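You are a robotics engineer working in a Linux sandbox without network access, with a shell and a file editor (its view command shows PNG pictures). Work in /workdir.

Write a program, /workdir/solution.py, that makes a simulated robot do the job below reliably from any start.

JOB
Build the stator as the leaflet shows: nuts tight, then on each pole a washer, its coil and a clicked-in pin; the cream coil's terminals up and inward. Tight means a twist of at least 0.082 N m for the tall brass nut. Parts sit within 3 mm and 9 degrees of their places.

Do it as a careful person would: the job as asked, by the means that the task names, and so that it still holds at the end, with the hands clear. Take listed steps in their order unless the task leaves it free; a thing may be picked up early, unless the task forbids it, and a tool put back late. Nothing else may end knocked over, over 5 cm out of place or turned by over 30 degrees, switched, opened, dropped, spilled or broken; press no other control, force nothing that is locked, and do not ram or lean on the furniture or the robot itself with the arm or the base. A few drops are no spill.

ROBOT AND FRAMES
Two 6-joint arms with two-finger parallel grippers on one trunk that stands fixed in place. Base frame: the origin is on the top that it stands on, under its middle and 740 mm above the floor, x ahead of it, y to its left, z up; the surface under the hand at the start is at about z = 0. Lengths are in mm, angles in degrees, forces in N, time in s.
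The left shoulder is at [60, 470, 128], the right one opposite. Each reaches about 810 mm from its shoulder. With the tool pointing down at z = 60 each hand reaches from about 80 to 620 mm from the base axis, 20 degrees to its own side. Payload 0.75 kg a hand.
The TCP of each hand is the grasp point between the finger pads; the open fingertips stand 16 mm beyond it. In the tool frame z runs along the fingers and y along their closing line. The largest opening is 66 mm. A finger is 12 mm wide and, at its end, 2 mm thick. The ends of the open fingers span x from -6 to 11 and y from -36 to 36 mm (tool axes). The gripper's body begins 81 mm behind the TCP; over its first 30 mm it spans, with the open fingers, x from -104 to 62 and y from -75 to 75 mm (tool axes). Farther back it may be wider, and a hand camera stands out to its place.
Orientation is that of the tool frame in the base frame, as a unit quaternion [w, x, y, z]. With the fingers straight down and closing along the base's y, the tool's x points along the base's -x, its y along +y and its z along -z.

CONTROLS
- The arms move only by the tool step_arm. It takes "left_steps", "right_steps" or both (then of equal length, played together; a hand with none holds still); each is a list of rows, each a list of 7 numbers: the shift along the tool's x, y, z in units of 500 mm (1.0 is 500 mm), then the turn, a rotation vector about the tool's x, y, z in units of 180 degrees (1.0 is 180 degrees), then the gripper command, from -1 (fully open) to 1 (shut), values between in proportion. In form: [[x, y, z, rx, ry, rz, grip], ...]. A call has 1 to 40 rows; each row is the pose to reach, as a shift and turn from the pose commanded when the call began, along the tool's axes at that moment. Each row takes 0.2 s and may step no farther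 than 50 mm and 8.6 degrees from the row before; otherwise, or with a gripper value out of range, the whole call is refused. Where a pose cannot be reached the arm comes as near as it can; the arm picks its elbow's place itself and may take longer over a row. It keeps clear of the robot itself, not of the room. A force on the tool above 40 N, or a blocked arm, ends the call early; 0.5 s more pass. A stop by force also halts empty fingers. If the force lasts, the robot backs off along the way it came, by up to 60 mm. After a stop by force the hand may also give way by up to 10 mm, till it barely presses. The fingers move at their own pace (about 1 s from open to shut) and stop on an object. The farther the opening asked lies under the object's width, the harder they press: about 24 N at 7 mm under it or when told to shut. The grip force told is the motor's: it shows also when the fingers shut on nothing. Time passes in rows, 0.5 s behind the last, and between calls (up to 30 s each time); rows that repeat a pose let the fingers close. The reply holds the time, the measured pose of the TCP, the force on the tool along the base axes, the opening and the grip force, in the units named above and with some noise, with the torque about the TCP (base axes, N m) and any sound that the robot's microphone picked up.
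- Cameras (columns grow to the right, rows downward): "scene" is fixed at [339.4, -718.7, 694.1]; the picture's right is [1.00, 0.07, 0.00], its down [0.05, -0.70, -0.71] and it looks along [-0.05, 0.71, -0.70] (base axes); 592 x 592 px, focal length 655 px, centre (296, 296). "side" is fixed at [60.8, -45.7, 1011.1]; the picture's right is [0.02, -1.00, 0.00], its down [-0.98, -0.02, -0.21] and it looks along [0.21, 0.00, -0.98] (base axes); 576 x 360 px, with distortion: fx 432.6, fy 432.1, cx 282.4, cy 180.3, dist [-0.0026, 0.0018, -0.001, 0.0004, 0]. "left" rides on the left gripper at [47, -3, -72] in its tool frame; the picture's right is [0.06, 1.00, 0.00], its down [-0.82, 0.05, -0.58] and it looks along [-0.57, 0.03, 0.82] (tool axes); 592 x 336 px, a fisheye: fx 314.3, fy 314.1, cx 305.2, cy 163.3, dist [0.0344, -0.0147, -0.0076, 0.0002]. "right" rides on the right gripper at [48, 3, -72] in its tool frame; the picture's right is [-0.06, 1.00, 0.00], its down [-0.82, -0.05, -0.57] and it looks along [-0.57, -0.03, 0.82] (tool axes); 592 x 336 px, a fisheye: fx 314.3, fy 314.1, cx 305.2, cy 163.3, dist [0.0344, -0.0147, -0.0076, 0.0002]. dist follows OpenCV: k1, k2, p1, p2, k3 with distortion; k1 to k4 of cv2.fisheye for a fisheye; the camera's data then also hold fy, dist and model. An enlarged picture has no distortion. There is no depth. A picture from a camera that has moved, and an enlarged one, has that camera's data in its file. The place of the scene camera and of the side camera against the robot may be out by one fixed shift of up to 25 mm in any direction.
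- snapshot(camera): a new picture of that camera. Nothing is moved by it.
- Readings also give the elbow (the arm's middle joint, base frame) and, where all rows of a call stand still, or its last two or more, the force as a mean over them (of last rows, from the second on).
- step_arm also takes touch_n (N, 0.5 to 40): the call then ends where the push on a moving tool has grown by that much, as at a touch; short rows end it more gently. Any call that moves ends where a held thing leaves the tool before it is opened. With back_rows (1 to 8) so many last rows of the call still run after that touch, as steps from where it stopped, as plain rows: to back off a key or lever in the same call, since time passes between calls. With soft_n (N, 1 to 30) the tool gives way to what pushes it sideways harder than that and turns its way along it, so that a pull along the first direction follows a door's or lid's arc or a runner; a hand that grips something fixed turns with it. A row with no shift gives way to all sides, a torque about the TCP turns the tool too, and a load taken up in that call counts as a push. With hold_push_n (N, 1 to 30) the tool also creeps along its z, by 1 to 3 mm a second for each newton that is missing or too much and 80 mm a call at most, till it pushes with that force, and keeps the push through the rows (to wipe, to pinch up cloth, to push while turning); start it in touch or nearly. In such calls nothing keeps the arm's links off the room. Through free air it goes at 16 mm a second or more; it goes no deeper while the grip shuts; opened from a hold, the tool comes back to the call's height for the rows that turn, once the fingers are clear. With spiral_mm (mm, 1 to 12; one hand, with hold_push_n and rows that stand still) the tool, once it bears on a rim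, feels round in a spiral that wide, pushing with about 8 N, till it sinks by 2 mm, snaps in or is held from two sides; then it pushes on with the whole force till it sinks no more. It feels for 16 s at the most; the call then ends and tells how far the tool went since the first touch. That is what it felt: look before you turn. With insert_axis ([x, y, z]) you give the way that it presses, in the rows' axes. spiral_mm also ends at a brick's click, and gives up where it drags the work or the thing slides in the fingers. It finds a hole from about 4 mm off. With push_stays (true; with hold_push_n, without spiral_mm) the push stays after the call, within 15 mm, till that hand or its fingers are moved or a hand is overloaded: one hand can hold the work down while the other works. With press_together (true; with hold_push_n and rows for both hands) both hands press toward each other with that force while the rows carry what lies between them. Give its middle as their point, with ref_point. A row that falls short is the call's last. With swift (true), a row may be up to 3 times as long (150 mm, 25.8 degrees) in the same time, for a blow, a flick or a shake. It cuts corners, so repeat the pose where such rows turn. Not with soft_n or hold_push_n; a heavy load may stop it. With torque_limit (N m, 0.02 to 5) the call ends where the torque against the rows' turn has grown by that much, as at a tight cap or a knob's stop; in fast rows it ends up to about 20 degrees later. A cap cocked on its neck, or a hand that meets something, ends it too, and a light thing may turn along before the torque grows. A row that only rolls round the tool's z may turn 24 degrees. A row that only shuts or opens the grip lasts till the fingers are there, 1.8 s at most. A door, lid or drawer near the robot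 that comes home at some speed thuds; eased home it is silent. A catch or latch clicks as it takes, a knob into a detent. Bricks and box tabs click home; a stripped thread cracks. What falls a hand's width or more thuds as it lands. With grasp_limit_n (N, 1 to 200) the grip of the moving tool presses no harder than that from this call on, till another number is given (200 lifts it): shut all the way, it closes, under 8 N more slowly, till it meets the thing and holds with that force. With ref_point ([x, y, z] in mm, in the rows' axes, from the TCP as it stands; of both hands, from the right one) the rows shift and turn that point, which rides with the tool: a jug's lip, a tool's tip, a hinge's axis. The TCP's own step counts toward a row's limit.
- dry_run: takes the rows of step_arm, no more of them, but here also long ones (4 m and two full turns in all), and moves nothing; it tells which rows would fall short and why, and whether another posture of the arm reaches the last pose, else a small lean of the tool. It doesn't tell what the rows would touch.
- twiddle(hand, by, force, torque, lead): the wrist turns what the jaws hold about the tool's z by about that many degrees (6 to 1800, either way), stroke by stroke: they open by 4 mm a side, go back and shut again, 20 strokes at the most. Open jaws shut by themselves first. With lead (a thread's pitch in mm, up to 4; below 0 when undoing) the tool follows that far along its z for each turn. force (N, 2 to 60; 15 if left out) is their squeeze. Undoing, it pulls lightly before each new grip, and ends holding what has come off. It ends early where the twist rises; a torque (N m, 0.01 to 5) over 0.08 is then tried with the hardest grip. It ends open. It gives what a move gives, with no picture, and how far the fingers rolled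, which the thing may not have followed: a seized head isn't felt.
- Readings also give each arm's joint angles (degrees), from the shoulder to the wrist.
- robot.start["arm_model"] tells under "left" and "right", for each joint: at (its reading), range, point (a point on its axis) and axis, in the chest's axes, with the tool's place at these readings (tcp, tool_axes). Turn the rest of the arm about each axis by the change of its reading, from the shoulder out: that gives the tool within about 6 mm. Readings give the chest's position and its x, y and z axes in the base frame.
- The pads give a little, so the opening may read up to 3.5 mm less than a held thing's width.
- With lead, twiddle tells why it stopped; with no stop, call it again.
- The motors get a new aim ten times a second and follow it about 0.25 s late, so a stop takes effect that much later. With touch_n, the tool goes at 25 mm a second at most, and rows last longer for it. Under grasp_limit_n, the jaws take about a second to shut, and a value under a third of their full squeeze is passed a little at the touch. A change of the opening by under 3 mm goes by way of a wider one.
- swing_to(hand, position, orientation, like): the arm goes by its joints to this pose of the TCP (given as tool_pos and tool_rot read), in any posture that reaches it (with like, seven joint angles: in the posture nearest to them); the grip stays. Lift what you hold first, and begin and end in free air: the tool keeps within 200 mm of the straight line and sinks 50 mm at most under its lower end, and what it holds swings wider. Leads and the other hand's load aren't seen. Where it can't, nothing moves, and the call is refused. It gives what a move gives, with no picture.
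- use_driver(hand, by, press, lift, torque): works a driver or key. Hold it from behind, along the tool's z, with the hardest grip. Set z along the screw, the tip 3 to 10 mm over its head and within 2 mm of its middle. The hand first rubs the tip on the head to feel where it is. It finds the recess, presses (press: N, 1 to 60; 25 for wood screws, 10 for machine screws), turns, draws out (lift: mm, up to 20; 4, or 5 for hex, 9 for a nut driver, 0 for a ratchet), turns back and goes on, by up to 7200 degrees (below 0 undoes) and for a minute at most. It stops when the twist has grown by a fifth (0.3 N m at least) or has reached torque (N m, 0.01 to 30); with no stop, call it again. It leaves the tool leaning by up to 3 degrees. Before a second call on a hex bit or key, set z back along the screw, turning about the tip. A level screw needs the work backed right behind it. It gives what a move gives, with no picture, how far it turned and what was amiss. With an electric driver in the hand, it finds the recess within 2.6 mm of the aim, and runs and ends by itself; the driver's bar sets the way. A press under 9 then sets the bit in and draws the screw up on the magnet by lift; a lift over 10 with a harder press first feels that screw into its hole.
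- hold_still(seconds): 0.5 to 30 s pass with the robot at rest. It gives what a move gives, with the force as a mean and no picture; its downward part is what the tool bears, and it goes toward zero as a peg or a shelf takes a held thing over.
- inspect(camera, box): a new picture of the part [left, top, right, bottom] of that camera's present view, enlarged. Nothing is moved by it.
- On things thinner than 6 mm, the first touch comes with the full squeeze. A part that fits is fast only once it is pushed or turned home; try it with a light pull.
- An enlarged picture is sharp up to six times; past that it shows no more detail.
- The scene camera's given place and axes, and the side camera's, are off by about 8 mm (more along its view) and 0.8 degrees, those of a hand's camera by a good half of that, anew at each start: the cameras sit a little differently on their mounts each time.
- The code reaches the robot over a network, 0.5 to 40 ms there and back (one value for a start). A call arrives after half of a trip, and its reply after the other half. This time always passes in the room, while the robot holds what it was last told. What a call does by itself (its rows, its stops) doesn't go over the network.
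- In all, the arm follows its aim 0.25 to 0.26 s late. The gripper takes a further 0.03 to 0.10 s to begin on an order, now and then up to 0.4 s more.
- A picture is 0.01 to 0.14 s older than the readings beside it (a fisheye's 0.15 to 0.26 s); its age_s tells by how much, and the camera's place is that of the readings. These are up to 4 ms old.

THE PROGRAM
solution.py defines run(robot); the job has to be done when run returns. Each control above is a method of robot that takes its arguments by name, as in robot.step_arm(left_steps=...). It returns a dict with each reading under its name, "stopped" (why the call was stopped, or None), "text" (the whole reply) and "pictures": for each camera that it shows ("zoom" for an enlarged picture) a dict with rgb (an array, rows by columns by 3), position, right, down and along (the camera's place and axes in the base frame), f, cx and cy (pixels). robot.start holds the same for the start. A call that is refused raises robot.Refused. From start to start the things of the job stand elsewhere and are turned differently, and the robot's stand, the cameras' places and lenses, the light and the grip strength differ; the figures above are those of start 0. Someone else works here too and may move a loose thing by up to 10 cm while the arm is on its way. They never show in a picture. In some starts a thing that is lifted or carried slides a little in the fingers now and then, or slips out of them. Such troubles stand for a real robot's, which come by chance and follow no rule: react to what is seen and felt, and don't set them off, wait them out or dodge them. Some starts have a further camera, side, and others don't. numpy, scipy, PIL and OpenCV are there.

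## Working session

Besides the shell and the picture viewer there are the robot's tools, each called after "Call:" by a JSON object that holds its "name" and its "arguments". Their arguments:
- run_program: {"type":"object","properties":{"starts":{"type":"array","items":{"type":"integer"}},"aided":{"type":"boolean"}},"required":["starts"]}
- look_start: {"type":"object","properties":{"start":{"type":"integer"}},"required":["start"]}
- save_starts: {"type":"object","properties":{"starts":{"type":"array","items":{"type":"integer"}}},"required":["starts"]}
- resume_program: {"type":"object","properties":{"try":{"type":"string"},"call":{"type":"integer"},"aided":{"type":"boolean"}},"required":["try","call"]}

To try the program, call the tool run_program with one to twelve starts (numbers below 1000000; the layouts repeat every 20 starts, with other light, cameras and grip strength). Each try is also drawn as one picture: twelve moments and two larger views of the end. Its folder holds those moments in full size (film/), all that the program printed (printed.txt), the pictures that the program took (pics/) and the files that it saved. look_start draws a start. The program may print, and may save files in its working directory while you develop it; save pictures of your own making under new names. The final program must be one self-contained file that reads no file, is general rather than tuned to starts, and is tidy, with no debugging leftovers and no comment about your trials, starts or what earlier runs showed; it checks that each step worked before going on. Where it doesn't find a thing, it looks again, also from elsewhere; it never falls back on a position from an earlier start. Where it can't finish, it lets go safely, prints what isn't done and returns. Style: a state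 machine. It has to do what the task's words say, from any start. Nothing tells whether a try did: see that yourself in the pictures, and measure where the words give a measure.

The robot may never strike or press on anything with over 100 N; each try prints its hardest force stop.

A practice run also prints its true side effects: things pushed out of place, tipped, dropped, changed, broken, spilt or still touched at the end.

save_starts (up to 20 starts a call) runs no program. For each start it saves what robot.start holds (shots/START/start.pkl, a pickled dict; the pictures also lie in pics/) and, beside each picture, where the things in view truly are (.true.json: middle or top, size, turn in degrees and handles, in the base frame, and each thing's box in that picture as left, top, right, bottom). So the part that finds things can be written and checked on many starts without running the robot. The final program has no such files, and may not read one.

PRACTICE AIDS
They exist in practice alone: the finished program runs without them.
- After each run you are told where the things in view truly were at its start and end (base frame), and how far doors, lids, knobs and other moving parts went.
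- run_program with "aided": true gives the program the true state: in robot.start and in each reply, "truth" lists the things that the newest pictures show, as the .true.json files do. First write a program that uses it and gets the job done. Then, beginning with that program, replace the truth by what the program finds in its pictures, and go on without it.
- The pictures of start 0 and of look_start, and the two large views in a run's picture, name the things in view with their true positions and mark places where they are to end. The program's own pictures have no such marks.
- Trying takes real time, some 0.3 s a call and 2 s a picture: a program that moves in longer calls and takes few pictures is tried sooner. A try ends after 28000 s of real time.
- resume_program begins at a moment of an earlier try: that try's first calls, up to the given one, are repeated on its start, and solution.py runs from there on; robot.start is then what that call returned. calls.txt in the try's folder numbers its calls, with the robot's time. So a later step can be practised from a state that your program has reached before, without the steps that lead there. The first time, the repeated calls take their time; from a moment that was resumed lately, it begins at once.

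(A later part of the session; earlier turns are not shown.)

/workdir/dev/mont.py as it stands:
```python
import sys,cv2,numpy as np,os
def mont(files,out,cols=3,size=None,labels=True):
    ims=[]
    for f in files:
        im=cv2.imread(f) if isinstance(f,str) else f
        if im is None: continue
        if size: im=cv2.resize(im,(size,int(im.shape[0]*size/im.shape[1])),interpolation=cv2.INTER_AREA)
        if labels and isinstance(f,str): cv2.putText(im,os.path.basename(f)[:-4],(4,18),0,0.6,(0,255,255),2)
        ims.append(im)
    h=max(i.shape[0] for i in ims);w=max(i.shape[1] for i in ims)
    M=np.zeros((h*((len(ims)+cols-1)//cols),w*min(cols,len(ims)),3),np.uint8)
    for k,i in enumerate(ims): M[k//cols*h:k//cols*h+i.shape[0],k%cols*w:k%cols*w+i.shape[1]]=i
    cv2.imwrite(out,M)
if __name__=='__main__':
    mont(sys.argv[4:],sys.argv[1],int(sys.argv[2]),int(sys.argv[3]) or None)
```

View /workdir/pics/b.png

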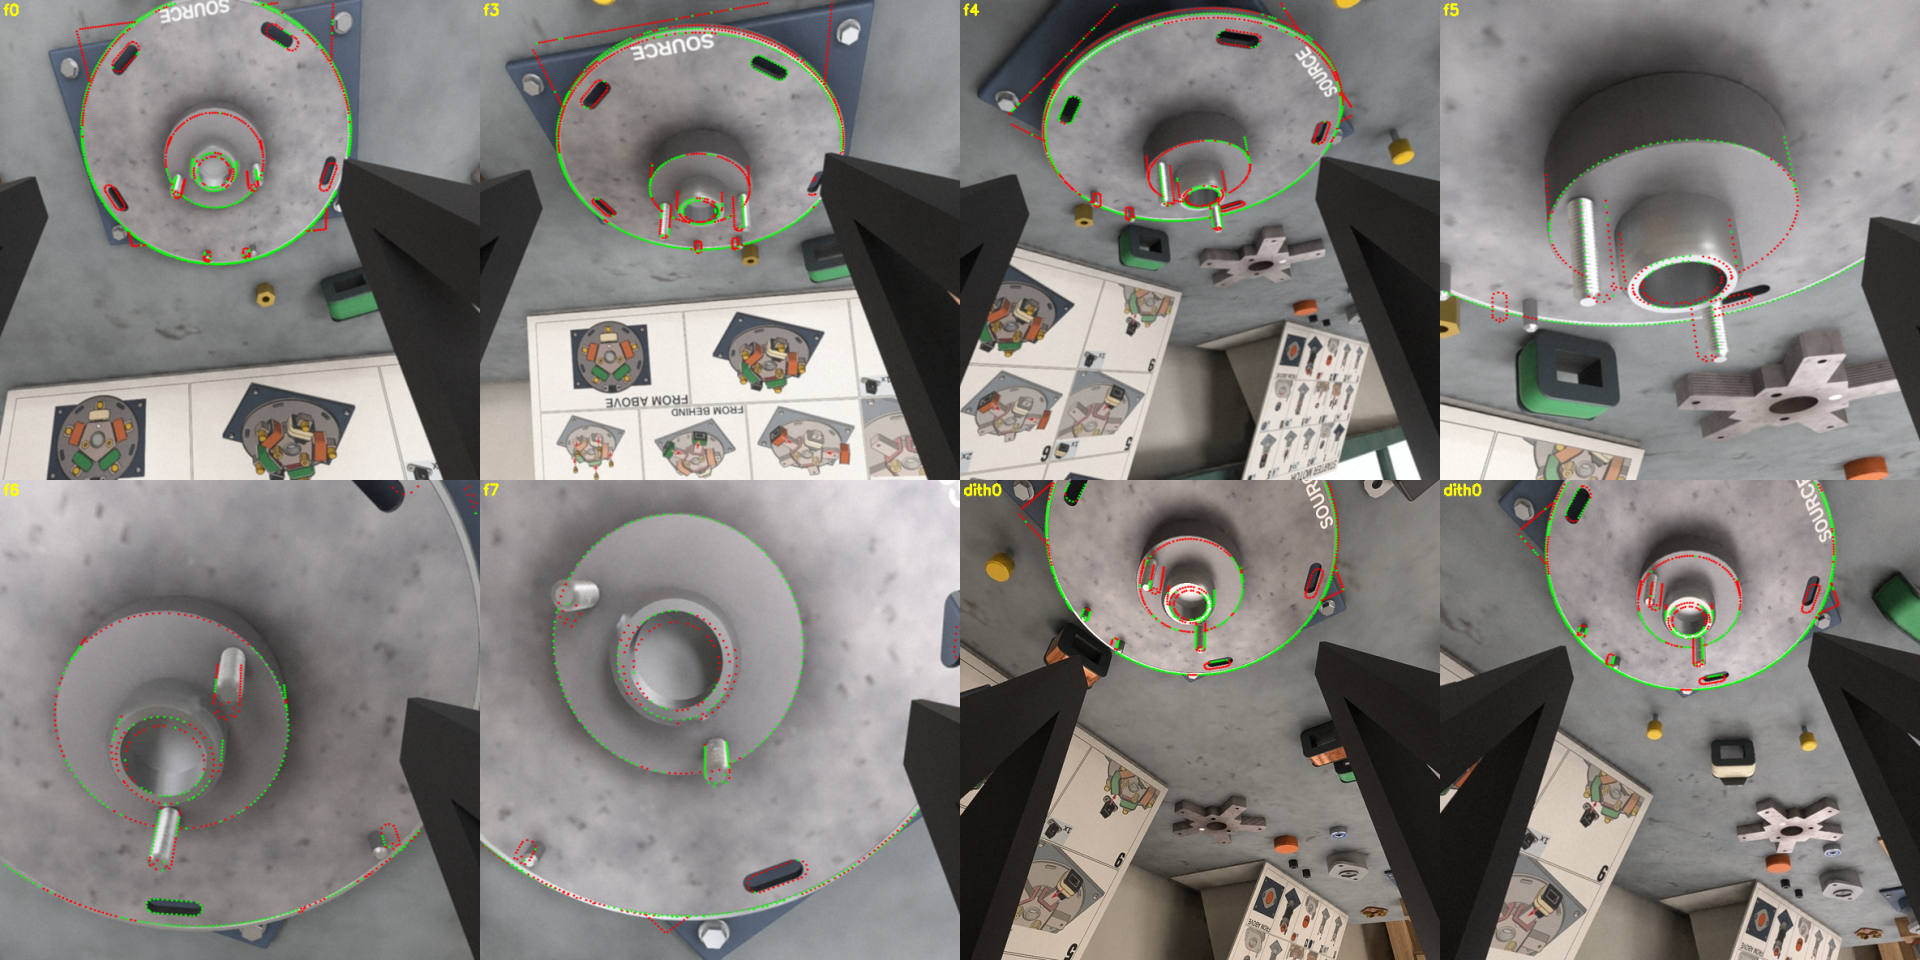

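```bash
cd /workdir; ls; ls src dev runs; wc -l src/* dev/*; cat src/a_geom.py src/b_shape.py
```

```text
dev
pics
runs
shots
solution.py
src
start0
dev:
an_fric.py
exp_base.py
exp_fric.py
exp_geo.py
kin0.py
lib.py
models0.py
mont.py
t1.py
t2.py
t3.py

runs:
002_start0
003_start0
004_start0
005_start0
006_start0
006_start1
006_start10
006_start4

src:
a_geom.py
b_shape.py
c_view.py
   75 src/a_geom.py
  127 src/b_shape.py
  217 src/c_view.py
   24 dev/an_fric.py
   37 dev/exp_base.py
  121 dev/exp_fric.py
  122 dev/exp_geo.py
   46 dev/kin0.py
   59 dev/lib.py
   73 dev/models0.py
   15 dev/mont.py
   18 dev/t1.py
   14 dev/t2.py
   39 dev/t3.py
  987 total
import cv2
import numpy as np
from scipy.spatial.transform import Rotation

cv2.setNumThreads(1)

# ---------------------------------------------------------------------------------------------
# Frames: 4 x 4 matrices in mm. Small moves are 6-vectors: shift in mm, then turn in degrees.
# ---------------------------------------------------------------------------------------------

RAD = np.pi / 180
EYE = np.eye(4)
UP = np.array([0.0, 0.0, 1.0])


def frame(rot=None, pos=(0, 0, 0)):
    out = np.eye(4)
    if rot is not None:
        out[:3, :3] = rot
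    out[:3, 3] = pos
    return out


def shift(x=0.0, y=0.0, z=0.0):
    return frame(None, (x, y, z))


def turn(x=0.0, y=0.0, z=0.0):
    return frame(cv2.Rodrigues(np.array([x, y, z], float) * RAD)[0])


def nudge(d):
    return shift(*d[:3]) @ turn(*d[3:])


def inv(pose):
    return frame(pose[:3, :3].T, -pose[:3, :3].T @ pose[:3, 3])


def gap(a, b):
    """The small move d, in a's axes, with a @ nudge(d) == b."""
    d = inv(a) @ b
    return np.r_[d[:3, 3], Rotation.from_matrix(d[:3, :3]).as_rotvec() / RAD]


def carry(pose, points):
    return np.asarray(points, float) @ pose[:3, :3].T + pose[:3, 3]


def norm(v):
    return np.linalg.norm(v, axis=-1)


def unit(v):
    return v / np.maximum(norm(v), 1e-9)[..., None]


def heading(v):
    return np.arctan2(v[1], v[0]) / RAD


def wrap(angle, period=360.0):
    return (angle + period / 2) % period - period / 2


def spread(shifts, turns, about=EYE):
    """Covariance of a small move whose independent parts are given in the frame `about`."""
    rot, pos = about[:3, :3], about[:3, 3]
    m = np.zeros((6, 6))
    m[:3, :3] = m[3:, 3:] = rot
    m[:3, 3:] = np.cross(pos, rot.T).T * RAD
    m = m * np.r_[np.broadcast_to(shifts, 3), np.broadcast_to(turns, 3)]
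    return m @ m.T


# ---------------------------------------------------------------------------------------------
# Shapes: stacks of outlines, kept as sampled edges (to fit) and as solids (to hide and avoid).
# ---------------------------------------------------------------------------------------------

def circle(radius, x=0.0, y=0.0, n=32):
    a = np.arange(n) * 2 * np.pi / n
    return np.c_[x + radius * np.cos(a), y + radius * np.sin(a)]


def oblong(hx, hy, radius=0.0, n=5):
    corners = np.array([[1, 1], [-1, 1], [-1, -1], [1, -1]])
    if not radius:
        return corners * np.array([hx, hy], float)
    a = (np.arange(4)[:, None] + np.linspace(0, 1, n + 1)) * np.pi / 2
    arcs = radius * np.stack([np.cos(a), np.sin(a)], -1)
    return ((corners * [hx - radius, hy - radius])[:, None] + arcs).reshape(-1, 2)


def spun(outline, angle):
    return outline @ turn(z=angle)[:2, :2].T


class Solid:
    """An extruded outline with holes; it tells how deep points lie in it."""

    def __init__(self, outline, holes, low, high, pose):
        self.back, self.low, self.high = inv(pose), low, high
        self.cell = max(0.15, np.ptp(outline, axis=0).max() / 400)
        self.corner = outline.min(0) - 1
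        self.far = outline.max(0) + 1
        mask = np.zeros(np.ceil((self.far - self.corner) / self.cell + 1).astype(int)[::-1], np.uint8)
        for loop, value in [(outline, 1)] + [(hole, 0) for hole in holes]:
            points = np.round((loop - self.corner) / self.cell * 16).astype(np.int32)
            cv2.fillPoly(mask, [points], value, shift=4)
        self.depth = cv2.distanceTransform(mask, cv2.DIST_L2, 3) * self.cell

    def hides(self, eye, points, margin=0.4):
        eye, points = carry(self.back, eye), carry(self.back, points)
        ray = eye - points
        ray[np.abs(ray) < 1e-9] = 1e-9
        a = (np.r_[self.corner, self.low + margin / 2] - points) / ray
        b = (np.r_[self.far, self.high - margin / 2] - points) / ray
        enter, leave = np.maximum(np.minimum(a, b).max(1), 0), np.minimum(np.maximum(a, b).min(1), 1)
        hit = np.flatnonzero(enter < leave)
        along = enter[hit, None] + (leave - enter)[hit, None] * np.linspace(0, 1, 20)
        cells = ((points[hit, None, :2] + along[..., None] * ray[hit, None, :2] - self.corner) / self.cell + 0.5)
        cells = cells.astype(int)
        hidden = np.zeros(len(points), bool)
        hidden[hit] = self.depth[cells[..., 1], cells[..., 0]].max(1, initial=0) > margin + self.cell
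        return hidden


class Shape:
    """Edge samples: place, tangent, the two faces' normals, crease or not, and dark side if any."""

    def __init__(self, spacing):
        self.spacing, self.solids = spacing, []
        self.samples = np.zeros((0, 14))

    def edge(self, a, b, left, right, crease, tone=0):
        """Straight edges from a to b; tone 1 means that the left, seen from outside, is darker."""
        a, b, left, right = (np.atleast_2d(np.asarray(v, float)) for v in (a, b, left, right))
        flags = np.c_[np.broadcast_to(crease, len(a)), np.broadcast_to(tone, len(a))]
        reach = np.cumsum(norm(b - a)) / self.spacing
        count = np.diff(np.r_[0, np.floor(reach + 0.537)]).astype(int)
        which = np.repeat(np.arange(len(a)), count)
        part = (np.arange(len(which)) - np.repeat(np.cumsum(count) - count, count) + 0.5) / count[which]
        rows = np.c_[a, unit(b - a), left, right, flags][which]
        rows[:, :3] += (b - a)[which] * part[:, None]
        self.samples = np.vstack([self.samples, rows])

    def loft(self, outline, levels, pose=EYE, creases=None, hole=False, tone=0, sides=True):
        """Walls through levels of (z, inset). creases: per level 1 sharp, 0 rounded, None unused."""
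        outline = outline[::-1] if hole else outline
        step = unit(np.roll(outline, -1, 0) - outline)
        out = np.c_[step[:, 1], -step[:, 0]]
        before = np.roll(out, 1, 0)
        bend = (out * before).sum(1)
        mitre = (out + before) / (1 + bend)[:, None]
        rings = [carry(pose, np.c_[outline - inset * mitre, np.full(len(outline), z)]) for z, inset in levels]
        along = np.c_[step, np.zeros(len(step))] @ pose[:3, :3].T
        cap = np.tile(pose[:3, 2], (len(outline), 1))
        faces = [-cap] + [unit(np.cross(along, b - a)) for a, b in zip(rings, rings[1:])] + [cap]
        for k, ring in enumerate(rings):
            crease = 1 if creases is None else creases[k]
            if crease is not None:
                mine = tone if k == len(rings) - 1 else tone * (k == 0) * -1
                self.edge(ring, np.roll(ring, -1, 0), faces[k + 1], faces[k], crease, -mine if hole else mine)
            if sides and k and norm(ring[0] - rings[k - 1][0]) > 2.07 * self.spacing:
                self.edge(rings[k - 1], ring, np.roll(faces[k], 1, 0), faces[k], bend < np.cos(40 * RAD))

    def mark(self, outline, z, tone, pose=EYE):
        """A flat outline on a face that looks along z; tone 1 if it is darker inside, -1 if lighter."""
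        ring = carry(pose, np.c_[outline, np.full(len(outline), z)])
        cap = np.tile(pose[:3, 2], (len(ring), 1))
        self.edge(ring, np.roll(ring, -1, 0), cap, cap, 1, tone)

    def solid(self, outline, low, high, pose=EYE, holes=()):
        self.solids.append(Solid(outline, holes, low, high, pose))

    def add(self, other, pose=EYE):
        rows = other.samples.copy()
        rows[:, :3] = carry(pose, rows[:, :3])
        for k in (3, 6, 9):
            rows[:, k:k + 3] = rows[:, k:k + 3] @ pose[:3, :3].T
        self.samples = np.vstack([self.samples, rows])
        for solid in other.solids:
            solid = copy.copy(solid)
            solid.back = solid.back @ inv(pose)
            self.solids.append(solid)
        return self

    def hides(self, eye, points, margin=0.4):
        hidden = np.zeros(len(points), bool)
        for solid in self.solids:
            hidden |= solid.hides(eye, points, margin)
        return hidden

    def seen_from(self, eye):
        rows = self.samples
        ray = unit(eye - rows[:, :3])
        left, right = (ray * rows[:, 6:9]).sum(1), (ray * rows[:, 9:12]).sum(1)
        outline = (left > 0) != (right > 0)
        rows = rows[outline | ((rows[:, 12] > 0) & (left > 0))]
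        return rows[~self.hides(eye, rows[:, :3])]
```

```bash
cd /workdir; cat src/c_view.py; cat dev/lib.py dev/models0.py
```

```text
# ---------------------------------------------------------------------------------------------
# Pictures, and fitting a shape's edges to one.
# ---------------------------------------------------------------------------------------------

BINS = 16


class View:
    """One picture with its lens. Points and poses are given in the camera's own frame."""

    def __init__(self, picture):
        self.rgb = np.ascontiguousarray(picture["rgb"])
        self.size = np.array(self.rgb.shape[1::-1])
        self.f = np.array([picture["f"], picture.get("fy", picture["f"])])
        self.centre = np.array([picture["cx"], picture["cy"]]) - 0.5
        self.fisheye = np.array(picture["dist"], float) if picture.get("model") == "fisheye" else None
        axes = np.array([picture["right"], picture["down"], picture["along"]]).T
        self.pose = frame(Rotation.from_matrix(axes).as_matrix(), picture["position"])
        self.free = np.ones(self.rgb.shape[:2], bool)
        self.slopes, self.maps = {}, {}

    def project(self, points):
        points = np.asarray(points, float)
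        flat = points[..., :2] / np.maximum(points[..., 2:], 1e-3)
        if self.fisheye is not None:
            radius = np.maximum(norm(flat), 1e-9)
            angle = np.arctan(radius)
            flat = flat * (angle * np.polyval(np.r_[self.fisheye[::-1], 1], angle ** 2) / radius)[..., None]
        return self.centre + self.f * flat

    def rays(self, pixels):
        flat = (np.asarray(pixels, float) - self.centre) / self.f
        if self.fisheye is not None:
            angle = radius = np.maximum(norm(flat), 1e-9)
            for _ in range(5):
                angle = radius / np.polyval(np.r_[self.fisheye[::-1], 1], angle ** 2)
            flat = flat * (np.tan(np.minimum(angle, 1.5)) / radius)[..., None]
        return unit(np.concatenate([flat, np.ones(flat.shape[:-1] + (1,))], -1))

    def shows(self, pixels, border=3):
        inside = ((pixels >= border) & (pixels <= self.size - 1 - border)).all(-1)
        cells = np.clip(np.round(pixels), 0, self.size - 1).astype(int)
        return inside & self.free[cells[..., 1], cells[..., 0]]

    def slope(self, level):
        """Slopes of brightness and of two hues, in a picture halved `level` times."""
        if level not in self.slopes:
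            r, g, b = np.sqrt(self.rgb.astype(np.float32) + 8).transpose(2, 0, 1)
            image = cv2.merge([(r + g + b) / 3, r - g, (r + g) / 2 - b])
            for _ in range(level):
                image = cv2.pyrDown(image)
            image = cv2.GaussianBlur(image, (0, 0), 0.6 if level else 1.0)
            self.slopes[level] = [cv2.Sobel(image, cv2.CV_32F, 1 - k, k, scale=0.125) for k in (0, 1)]
        return self.slopes[level]

    def edge_maps(self, level):
        """For each direction: how much each pixel looks like an edge that gets lighter that way,
        and after those, how much like an edge across that direction of any kind."""
        if level not in self.maps:
            gx, gy = self.slope(level)
            xx, xy, yy = (gx * gx).sum(2), (gx * gy).sum(2), (gy * gy).sum(2)
            power = xx + yy
            around = cv2.GaussianBlur(power, (0, 0), 2.5)
            strength = power / (power + around + 0.08 ** 2)
            angle = 0.5 * np.arctan2(2 * xy, xx - yy)
            signed, plain = [], []
            for k in range(BINS):
                way = 2 * np.pi * k / BINS
                if k < BINS // 2:
                    plain.append(strength * np.cos(angle - way) ** 12)
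                lighter = gx[..., 0] * np.cos(way) + gy[..., 0] * np.sin(way) > 0
                signed.append(plain[k % (BINS // 2)] * lighter * 1.3)
            maps = np.array([cv2.GaussianBlur(m.astype(np.float32), (0, 0), 0.8) for m in signed + plain])
            maps[:, ~self.free[::2 ** level, ::2 ** level]] = 0.1
            self.maps[level] = np.pad(maps, ((0, 0), (1, 1), (1, 1)), constant_values=0.1)
        return self.maps[level]


class Outline:
    """The samples of a shape that a view shows at a pose, with their places in the picture."""

    def __init__(self, view, shape, pose, blockers=(), most=700, border=3):
        rows = shape.seen_from(inv(pose)[:3, 3])
        points = carry(pose, rows[:, :3])
        pixels = view.project(points)
        keep = points[:, 2] > 20
        keep &= view.shows(pixels, border) if border > 0 else (np.abs(pixels - view.size / 2) < view.size / 2 - border).all(1)
        rows, points = rows[keep], points[keep]
        for other, place in blockers:
            keep = ~other.hides(inv(place)[:3, 3], carry(inv(place), points))
            rows, points = rows[keep], points[keep]
        length = norm(np.cross(rows[:, 3:6] @ pose[:3, :3].T, unit(points)))
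        rows = rows[length > 0.25]
        if len(rows) > most:
            rows = rows[np.linspace(0, len(rows) - 1, most).astype(int)]
        self.view, self.rows, self.tone = view, rows, rows[:, 13]
        self.move(pose)

    def move(self, pose):
        """Pixels, normals (towards the lighter side, if known) and their change with a small move."""
        view, rows, rot = self.view, self.rows, pose[:3, :3]
        points = carry(pose, rows[:, :3])
        self.pixels = view.project(points)
        lens = np.stack([view.project(points + 0.01 * e) - self.pixels for e in np.eye(3)], -1) @ rot / 0.01
        along = unit(np.einsum("nij,nj->ni", lens, rows[:, 3:6]))
        self.normals = np.c_[-along[:, 1], along[:, 0]] * np.where(self.tone < 0, -1, 1)[:, None]
        self.change = np.concatenate([lens, np.cross(rows[:, None, :3], lens) * RAD], -1)

    def score(self, level, offsets):
        """Mean edge evidence for each set of pixel offsets (sets x samples x 2)."""
        maps = self.view.edge_maps(level)
        bins = np.round(np.arctan2(self.normals[:, 1], self.normals[:, 0]) * BINS / (2 * np.pi)).astype(int)
        bins = np.where(self.tone != 0, bins % BINS, BINS + bins % (BINS // 2))
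        cells = ((self.pixels.astype(np.float32) + offsets) * np.float32(0.5 ** level) + np.float32(1.5))
        cells = cells.astype(np.int32)
        _, rows, columns = maps.shape
        index = (bins * rows + np.clip(cells[..., 1], 0, rows - 1)) * columns + np.clip(cells[..., 0], 0, columns - 1)
        return maps.ravel()[index].mean(-1)

    def nearest_edges(self, reach):
        """Distance along each normal to the likeliest edge nearby, and how clear that edge is."""
        steps = np.arange(-reach - 1, reach + 1.1, 0.5)
        along = np.c_[self.normals[:, 1], -self.normals[:, 0]]
        gx, gy = self.view.slope(0)
        sx = sy = 0
        for side in (-1.5, 0, 1.5):
            at = ((self.pixels + side * along)[:, None] + steps[:, None] * self.normals[:, None]).astype(np.float32)
            sx = sx + cv2.remap(gx, at, None, cv2.INTER_LINEAR) / 3
            sy = sy + cv2.remap(gy, at, None, cv2.INTER_LINEAR) / 3
        nx, ny = self.normals.T[:, :, None, None]
        across, skew = sx * nx + sy * ny, norm(sx * ny - sy * nx)
        height = norm(across)
        middle = height[:, 1:-1]
        clear = np.maximum(middle - 1.5 * skew[:, 1:-1], 0)
        clear *= (middle >= height[:, :-2]) & (middle > height[:, 2:])
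        clear *= (self.tone == 0)[:, None] | (across[:, 1:-1, 0] > 0)
        clear = clear ** 2 / (clear ** 2 + 0.07 ** 2 + (0.3 * height.max(1, keepdims=True)) ** 2)
        best = (clear / (1 + (2 * steps[1:-1] / reach) ** 2)).argmax(1)
        rows = np.arange(len(best))
        a, b, c = (height[rows, best + k] for k in range(3))
        peak = np.clip(0.25 * (a - c) / np.minimum(a - 2 * b + c, -1e-9), -0.25, 0.25)
        return steps[best + 1] + peak, clear[rows, best]


class Fit:
    """A shape's pose in the camera frame. quality: the share of its edges that were found there."""

    def __init__(self, pose, quality=0.0, count=0, info=None):
        self.pose, self.quality, self.count = pose, quality, count
        self.info = np.zeros((6, 6)) if info is None else info


def search(view, shape, pose, cov, blockers=(), tries=500):
    """Random search, from coarse to fine, for the pose within cov that lies best on edges."""
    rng = np.random.default_rng(0)
    root = np.linalg.cholesky(cov + 1e-8 * np.eye(6))
    mean, width = np.zeros(6), np.eye(6)
    line = Outline(view, shape, pose, blockers, most=220)
    if len(line.rows) < 12:
        return pose
    extent = norm(np.ptp(line.pixels, axis=0))
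    for _ in range(14):
        line.move(pose @ nudge(root @ mean))
        steps = rng.standard_normal((tries, 6)) @ width.T
        steps[0] = 0
        offsets = (steps @ (line.change @ root).reshape(-1, 6).T).astype(np.float32).reshape(tries, -1, 2)
        wander = np.sqrt((offsets[:40] ** 2).mean())
        level = int(np.clip(np.log2(min(wander / 2, extent / 35)), 0, 3))
        score = line.score(level, offsets) - 0.002 * ((mean + steps) ** 2).sum(1)
        best = steps[np.argsort(-score)[:tries // 25]]
        weight = np.linspace(2, 0, len(best)) ** 2
        centre = weight @ best / weight.sum()
        mean = mean + centre
        width = np.linalg.cholesky(0.75 * np.cov((best - centre).T) + 0.2 * width @ width.T + 1e-9 * np.eye(6))
        if wander < 1.0:
            break
    return pose @ nudge(root @ mean)


def refine(view, shape, pose, cov, blockers=(), prior=None):
    """Robust least squares on the distances to nearby edges, held towards the prior pose by cov."""
    prior = pose if prior is None else prior
    stiff = np.linalg.inv(cov + 1e-8 * np.eye(6))
    for k, reach in enumerate((5, 4, 3, 2, 2, 2)):
        if k in (0, 3):
            line = Outline(view, shape, pose, blockers)
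        if len(line.rows) < 12:
            return Fit(pose)
        line.move(pose)
        miss, clear = line.nearest_edges(reach)
        slope = np.einsum("ni,nij->nj", line.normals, line.change)
        step = np.zeros(6)
        for _ in range(3):
            weight = clear / (1 + ((miss - slope @ step) / (0.4 * reach)) ** 2) ** 2
            info = slope.T * weight @ slope * 0.5
            step = np.linalg.solve(info + stiff, 0.5 * slope.T @ (weight * miss) + stiff @ gap(pose, prior))
        pose = pose @ nudge(step)
    found = np.minimum(2.5 * clear, 1) * (np.abs(miss - slope @ step) < 1.2)
    return Fit(pose, float(found.mean()), len(found), info)


def slide(view, shape, pose, reach, blockers=()):
    """The best sideways shift of a pose within reach (mm), by trying all; also its score."""
    line = Outline(view, shape, pose, blockers, most=200)
    if len(line.rows) < 12:
        return pose, 0.0
    distance = norm(carry(pose, line.rows[:, :3].mean(0)))
    span = reach * view.f[0] / distance
    level = int(np.clip(np.log2(min(span / 10, norm(np.ptp(line.pixels, axis=0)) / 35)), 0, 3))
    steps = np.arange(-span, span + 1, max(2 ** level, span / 25), dtype=np.float32)
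    offsets = np.stack(np.meshgrid(steps, steps), -1).reshape(-1, 1, 2)
    score = line.score(level, offsets)
    middle = line.pixels.mean(0)
    before, after = view.rays([middle, middle + offsets[score.argmax(), 0]])
    return turn(*np.cross(before, after) / RAD) @ pose, float(score.max())


import copy,pickle,glob,os,sys,time
for f in ('a_geom','b_shape','c_view'): exec(open(f'/workdir/src/{f}.py').read())
exec(open('/workdir/dev/models0.py').read())
sys.path.insert(0,'/workdir/dev')
from mont import mont
np.set_printoptions(precision=2,suppress=True,linewidth=200)
def load(f):
    d=pickle.load(open(f if f.endswith('.pkl') else f+'.pkl','rb'));v=View(d['pic']);v.d=d;v.name=os.path.basename(f)
    if 'side' in d:
        q=d['last'][d['side']+'_tool_rot'];v.tool=frame(Rotation.from_quat(np.roll(q,-1)).as_matrix(),d['last'][d['side']+'_tool_pos'])
        v.w=d['last'][d['side']+'_grip_width']
    return v
def darkmask(v):
    g=cv2.GaussianBlur(v.rgb.max(2),(0,0),1.5)<62
    n,l,st,_=cv2.connectedComponentsWithStats(g.astype(np.uint8))
    m=np.isin(l,[i for i in range(1,n) if st[i,4]>2500 and (st[i,0]==0 or st[i,0]+st[i,2]==v.size[0])])
    v.free=~(cv2.dilate(m.astype(np.uint8),np.ones((9,9)))>0)
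def draw(v,items,txt='',im=None):
    im=v.rgb[:,:,::-1].copy() if im is None else im
    for it in items:
        o=Outline(v,it[0],it[1],it[2] if len(it)>2 else (),most=1500)
        if len(o.rows)<1: continue
        m,c=o.nearest_edges(2)
        for p,ok in zip(o.pixels,(np.abs(m)<1.2)&(c>0.2)): cv2.circle(im,tuple((p*8).astype(int)),6,(0,255,0) if ok else (0,0,255),-1,cv2.LINE_AA,3)
    cv2.putText(im,txt,(4,18),0,0.6,(0,255,255),2)
    return im
def bundle(mk,P,views,poses,free,it=8,blockers=None,prior=1.0):
    P=dict(P);P0=dict(P);poses=list(poses)
    for k in range(it):
        reach=[8,6,5,4,3,2,2,2,2,2][min(k,9)] if it>4 else 2
        sh=mk(P);D=[]
        for n in free:
            Q=dict(P);Q[n]+=1e-4;D.append((mk(Q,False).samples[:,:3]-sh.samples[:,:3])/1e-4)
        D=np.stack(D,-1);sh.samples=np.c_[sh.samples,np.arange(len(sh.samples))]
        n=len(free);N=n+6*len(views);Js=[];ms=[];cs=[]
        for i,v in enumerate(views):
            o=Outline(v,sh,poses[i],blockers(poses[i]) if blockers else (),most=1500);m,c=o.nearest_edges(reach)
            sl=np.einsum('ni,nij->nj',o.normals,o.change);J=np.zeros((len(m),N))
            J[:,:n]=np.einsum('ni,nij->nj',sl[:,:3],D[o.rows[:,14].astype(int)]);J[:,n+6*i:n+6*i+6]=sl
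            Js.append(J);ms.append(m);cs.append(c)
        J=np.vstack(Js);m=np.concatenate(ms);c=np.concatenate(cs);x=np.zeros(N)
        S=np.diag(np.r_[np.full(n,prior),np.full(N-n,0.02)])
        for _ in range(4):
            w=c/(1+((m-J@x)/(0.4*reach))**2)**2
            H=J.T*w@J+S;x=np.linalg.solve(H,J.T@(w*m))
        for j,nm in enumerate(free):P[nm]+=x[j]
        poses=[p@nudge(x[n+6*i:n+6*i+6]) for i,p in enumerate(poses)]
    sd=np.sqrt(np.diag(np.linalg.inv(H))[:n])
    print(' '.join('%s=%.2f(%.2f)'%(k,P[k],s) for k,s in zip(free,sd)),'rms',np.sqrt((w*m*m).sum()/w.sum()))
    return P,poses
def locate(v,sh,world,reach=30,yaws=(0,),cov=None):
    best=None
    for a in yaws:
        T=inv(v.pose)@world@turn(z=a)
        T,sc=slide(v,sh,T,reach)
        C=spread(3,3)+spread((0,0,8),0,inv(T)) if cov is None else cov
        T=search(v,sh,T,C);f=refine(v,sh,T,C*4)
        if best is None or f.quality>best.quality:best=f
    return best
SIDE = turn(x=90) @ turn(y=90)   # outline x -> part y, outline y -> part z, extrusion -> part x
def m_fixture(p, solids=True):
    s = Shape(1.5); P=p
    s.loft(circle(P['R'], n=120), [(P['zp']-P['tp'],0),(P['zp']-P['cp'],0),(P['zp'],P['cp'])], creases=[0,1,1])
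    for a in (P['a1'],P['a2'],-P['a1'],-P['a2']):
        s.mark(spun(oblong(P['sw'],P['sl'],P['sw']-0.01,6)+[P['rs'],0],a),P['zp'],1)
    s.loft(circle(P['Rb'],n=64),[(P['zp'],0),(P['zb'],0)],creases=[None,1])
    s.loft(circle(P['Rh'],n=48),[(P['zb'],0),(P['zh']-P['ch'],0),(P['zh'],P['Rh']-P['Rt'])],creases=[None,0,1])
    s.mark(circle(P['Ri'],n=48),P['zh'],0)
    for sg in (1,-1):
        at=turn(z=sg*P['ast'])@shift(P['rst'])
        s.loft(circle(P['Rs'],n=24),[(P['zb'],0),(P['zs']-P['cs'],0),(P['zs'],P['cs'])],at,creases=[None,0,1])
        dw=shift(P['xd'],sg*P['yd'])
        s.loft(circle(P['Rd'],n=24),[(P['zp'],0),(P['zd']-P['cd'],0),(P['zd'],P['cd'])],dw,creases=[1,0,1])
        if solids: s.solid(circle(P['Rs']),P['zb'],P['zs'],at); s.solid(circle(P['Rd']),P['zp'],P['zd'],dw)
    s.loft(oblong(P['hb'],P['hb2']),[(0,0),(P['tb']-1,0),(P['tb'],1)],creases=[0,0,0],sides=False)
    if solids:
        s.solid(circle(P['R'],n=120),P['zp']-P['tp'],P['zp']);s.solid(circle(P['Rb']),P['zp'],P['zb']);s.solid(circle(P['Rh']),P['zb'],P['zh']-1)
    return s
P_fixture=dict(R=78,zp=28,tp=4,cp=1,a1=72,a2=144,sw=3,sl=9,rs=69,Rb=27,zb=44,Rh=12,zh=58,ch=3,Rt=10.5,Ri=8.5,ast=72,rst=21,Rs=2.5,zs=67,cs=1,xd=68,yd=13,Rd=2,zd=36,cd=1,hb=70,hb2=70,tb=6)
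def core_outline(P):
    h,a,R,c,c2=P['hw'],P['ap'],P['R'],P['c'],P['c2']
    arm=np.array([[a,-h],[R-c2,-h],[R,-h+c],[R,h-c],[R-c2,h],[a,h],[a,a*np.tan(36*RAD)]])
    return np.vstack([spun(arm,180+72*k) for k in range(5)])
def m_core(P,solids=True):
    s=Shape(1.2);o=core_outline(P);t=P['t']/2
    s.loft(o,[(-t,0),(t,0)])
    s.loft(circle(P['Rc'],n=48),[(-t,0),(t,0)],hole=True)
    for k in range(5): s.mark(spun(circle(P['Rp'],P['rp'],n=24),180+72*k),t,1)
    for a in (1,-1): s.mark(spun(circle(P['Rs'],P['rs'],n=24),a*P['ast']),t,1)
    s.mark(circle(P['Rd'],-P['rd'],n=24),t,-1)
    if solids:s.solid(o,-t,t,holes=[circle(P['Rc'])])
    return s
P_core=dict(hw=9.5,ap=28,R=62,c=1.5,c2=1.5,t=12,Rc=12.5,Rp=2.3,rp=55.3,Rs=2.8,rs=21,ast=72,Rd=3.5,rd=21)
def m_washer(P,solids=True):
    s=Shape(0.8);o=oblong(P['hy'],P['hz'],P['r'],6);b=oblong(P['by'],P['bz']);t=P['t']/2
    s.loft(o,[(-t,0),(t,0)],SIDE,sides=False);s.loft(b,[(-t,0),(t,0)],SIDE,hole=True,sides=False)
    if solids:s.solid(o,-t,t,SIDE,[b])
    return s
P_washer=dict(hy=17.5,hz=13.5,r=4,by=10.3,bz=6.8,t=1.6)
def m_coil(P,solids=True):
    s=Shape(0.8);o=oblong(P['hy'],P['hz'],P['r'],6);b=oblong(P['by'],P['bz']);h=P['hx'];t=P['t'];e=P['e']
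    for R in (EYE,turn(z=180)):
        s.loft(o,[(h-t,e),(h-t+e,0),(h-e,0),(h,e)],R@SIDE,creases=[0,0,0,0],sides=False)
        s.mark(b,h,0,R@SIDE)
        if solids:s.solid(o,h-t,h,R@SIDE,[b])
    w=oblong(P['wy'],P['wz'],P['wr'],6)
    s.loft(w,[(-h+t,0),(h-t,0)],SIDE,creases=[1,1],sides=False)
    if solids:s.solid(w,-h+t,h-t,SIDE,[b])
    return s
P_coil=dict(hy=19,hz=15,r=5.5,by=10.5,bz=7,hx=9.5,t=1.4,e=0.4,wy=18,wz=14,wr=5)
def m_nut(P,solids=True):
    s=Shape(0.5);o=spun(circle(P['af']/2/np.cos(30*RAD),n=6),30);h=P['h']/2
    s.loft(o,[(-h,0),(h,0)]);s.mark(circle(P['Ri']),h,1);s.mark(circle(P['Ri']),h,1,turn(x=180))
    if solids:s.solid(o,-h,h)
    return s
P_nut=dict(af=12,h=12,Ri=2.7)
def m_pin(P,solids=True):
    s=Shape(0.4)
    s.loft(circle(P['R'],n=48),[(0,0),(P['H']-P['c'],0),(P['H'],P['c2'])])
    s.loft(circle(P['r']),[(-P['L'],P['t2']),(-P['L']+P['t'],0),(0,0)],creases=[0,0,None])
    if solids:s.solid(circle(P['R']),0,P['H']-0.7);s.solid(circle(P['r']),-P['L']+.5,0)
    return s
P_pin=dict(R=6,H=12,c=1,c2=1,r=2,L=10,t=0.6,t2=0.6)
def m_pickup(P,solids=True):
    s=Shape(0.7);f=oblong(P['fx'],P['fy'],P['fr'],2);b=oblong(P['bx'],P['by'],P['br'],3);e=P['e']
    s.loft(f,[(0,0),(P['ft'],0)],sides=False)
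    for sg in(1,-1): s.mark(circle(P['Rh'],0,sg*P['yh']),P['ft'],1)
    s.loft(b,[(P['ft'],0),(P['H']-e,0),(P['H']-0.3*e,0.3*e),(P['H'],e)],creases=[1,0,0,0])
    for R in (EYE,turn(z=180)): s.mark(circle(P['Rn'],0,P['zn']),P['bx']+0.2,-1,R@SIDE)
    if solids:s.solid(f,0,P['ft']);s.solid(b,P['ft'],P['H']-.4)
    return s
P_pickup=dict(fx=6.5,fy=19,fr=4,ft=2.5,bx=6,by=9,br=1.2,e=1.2,Rh=2.4,yh=13.5,H=27,Rn=2.8,zn=17)
```

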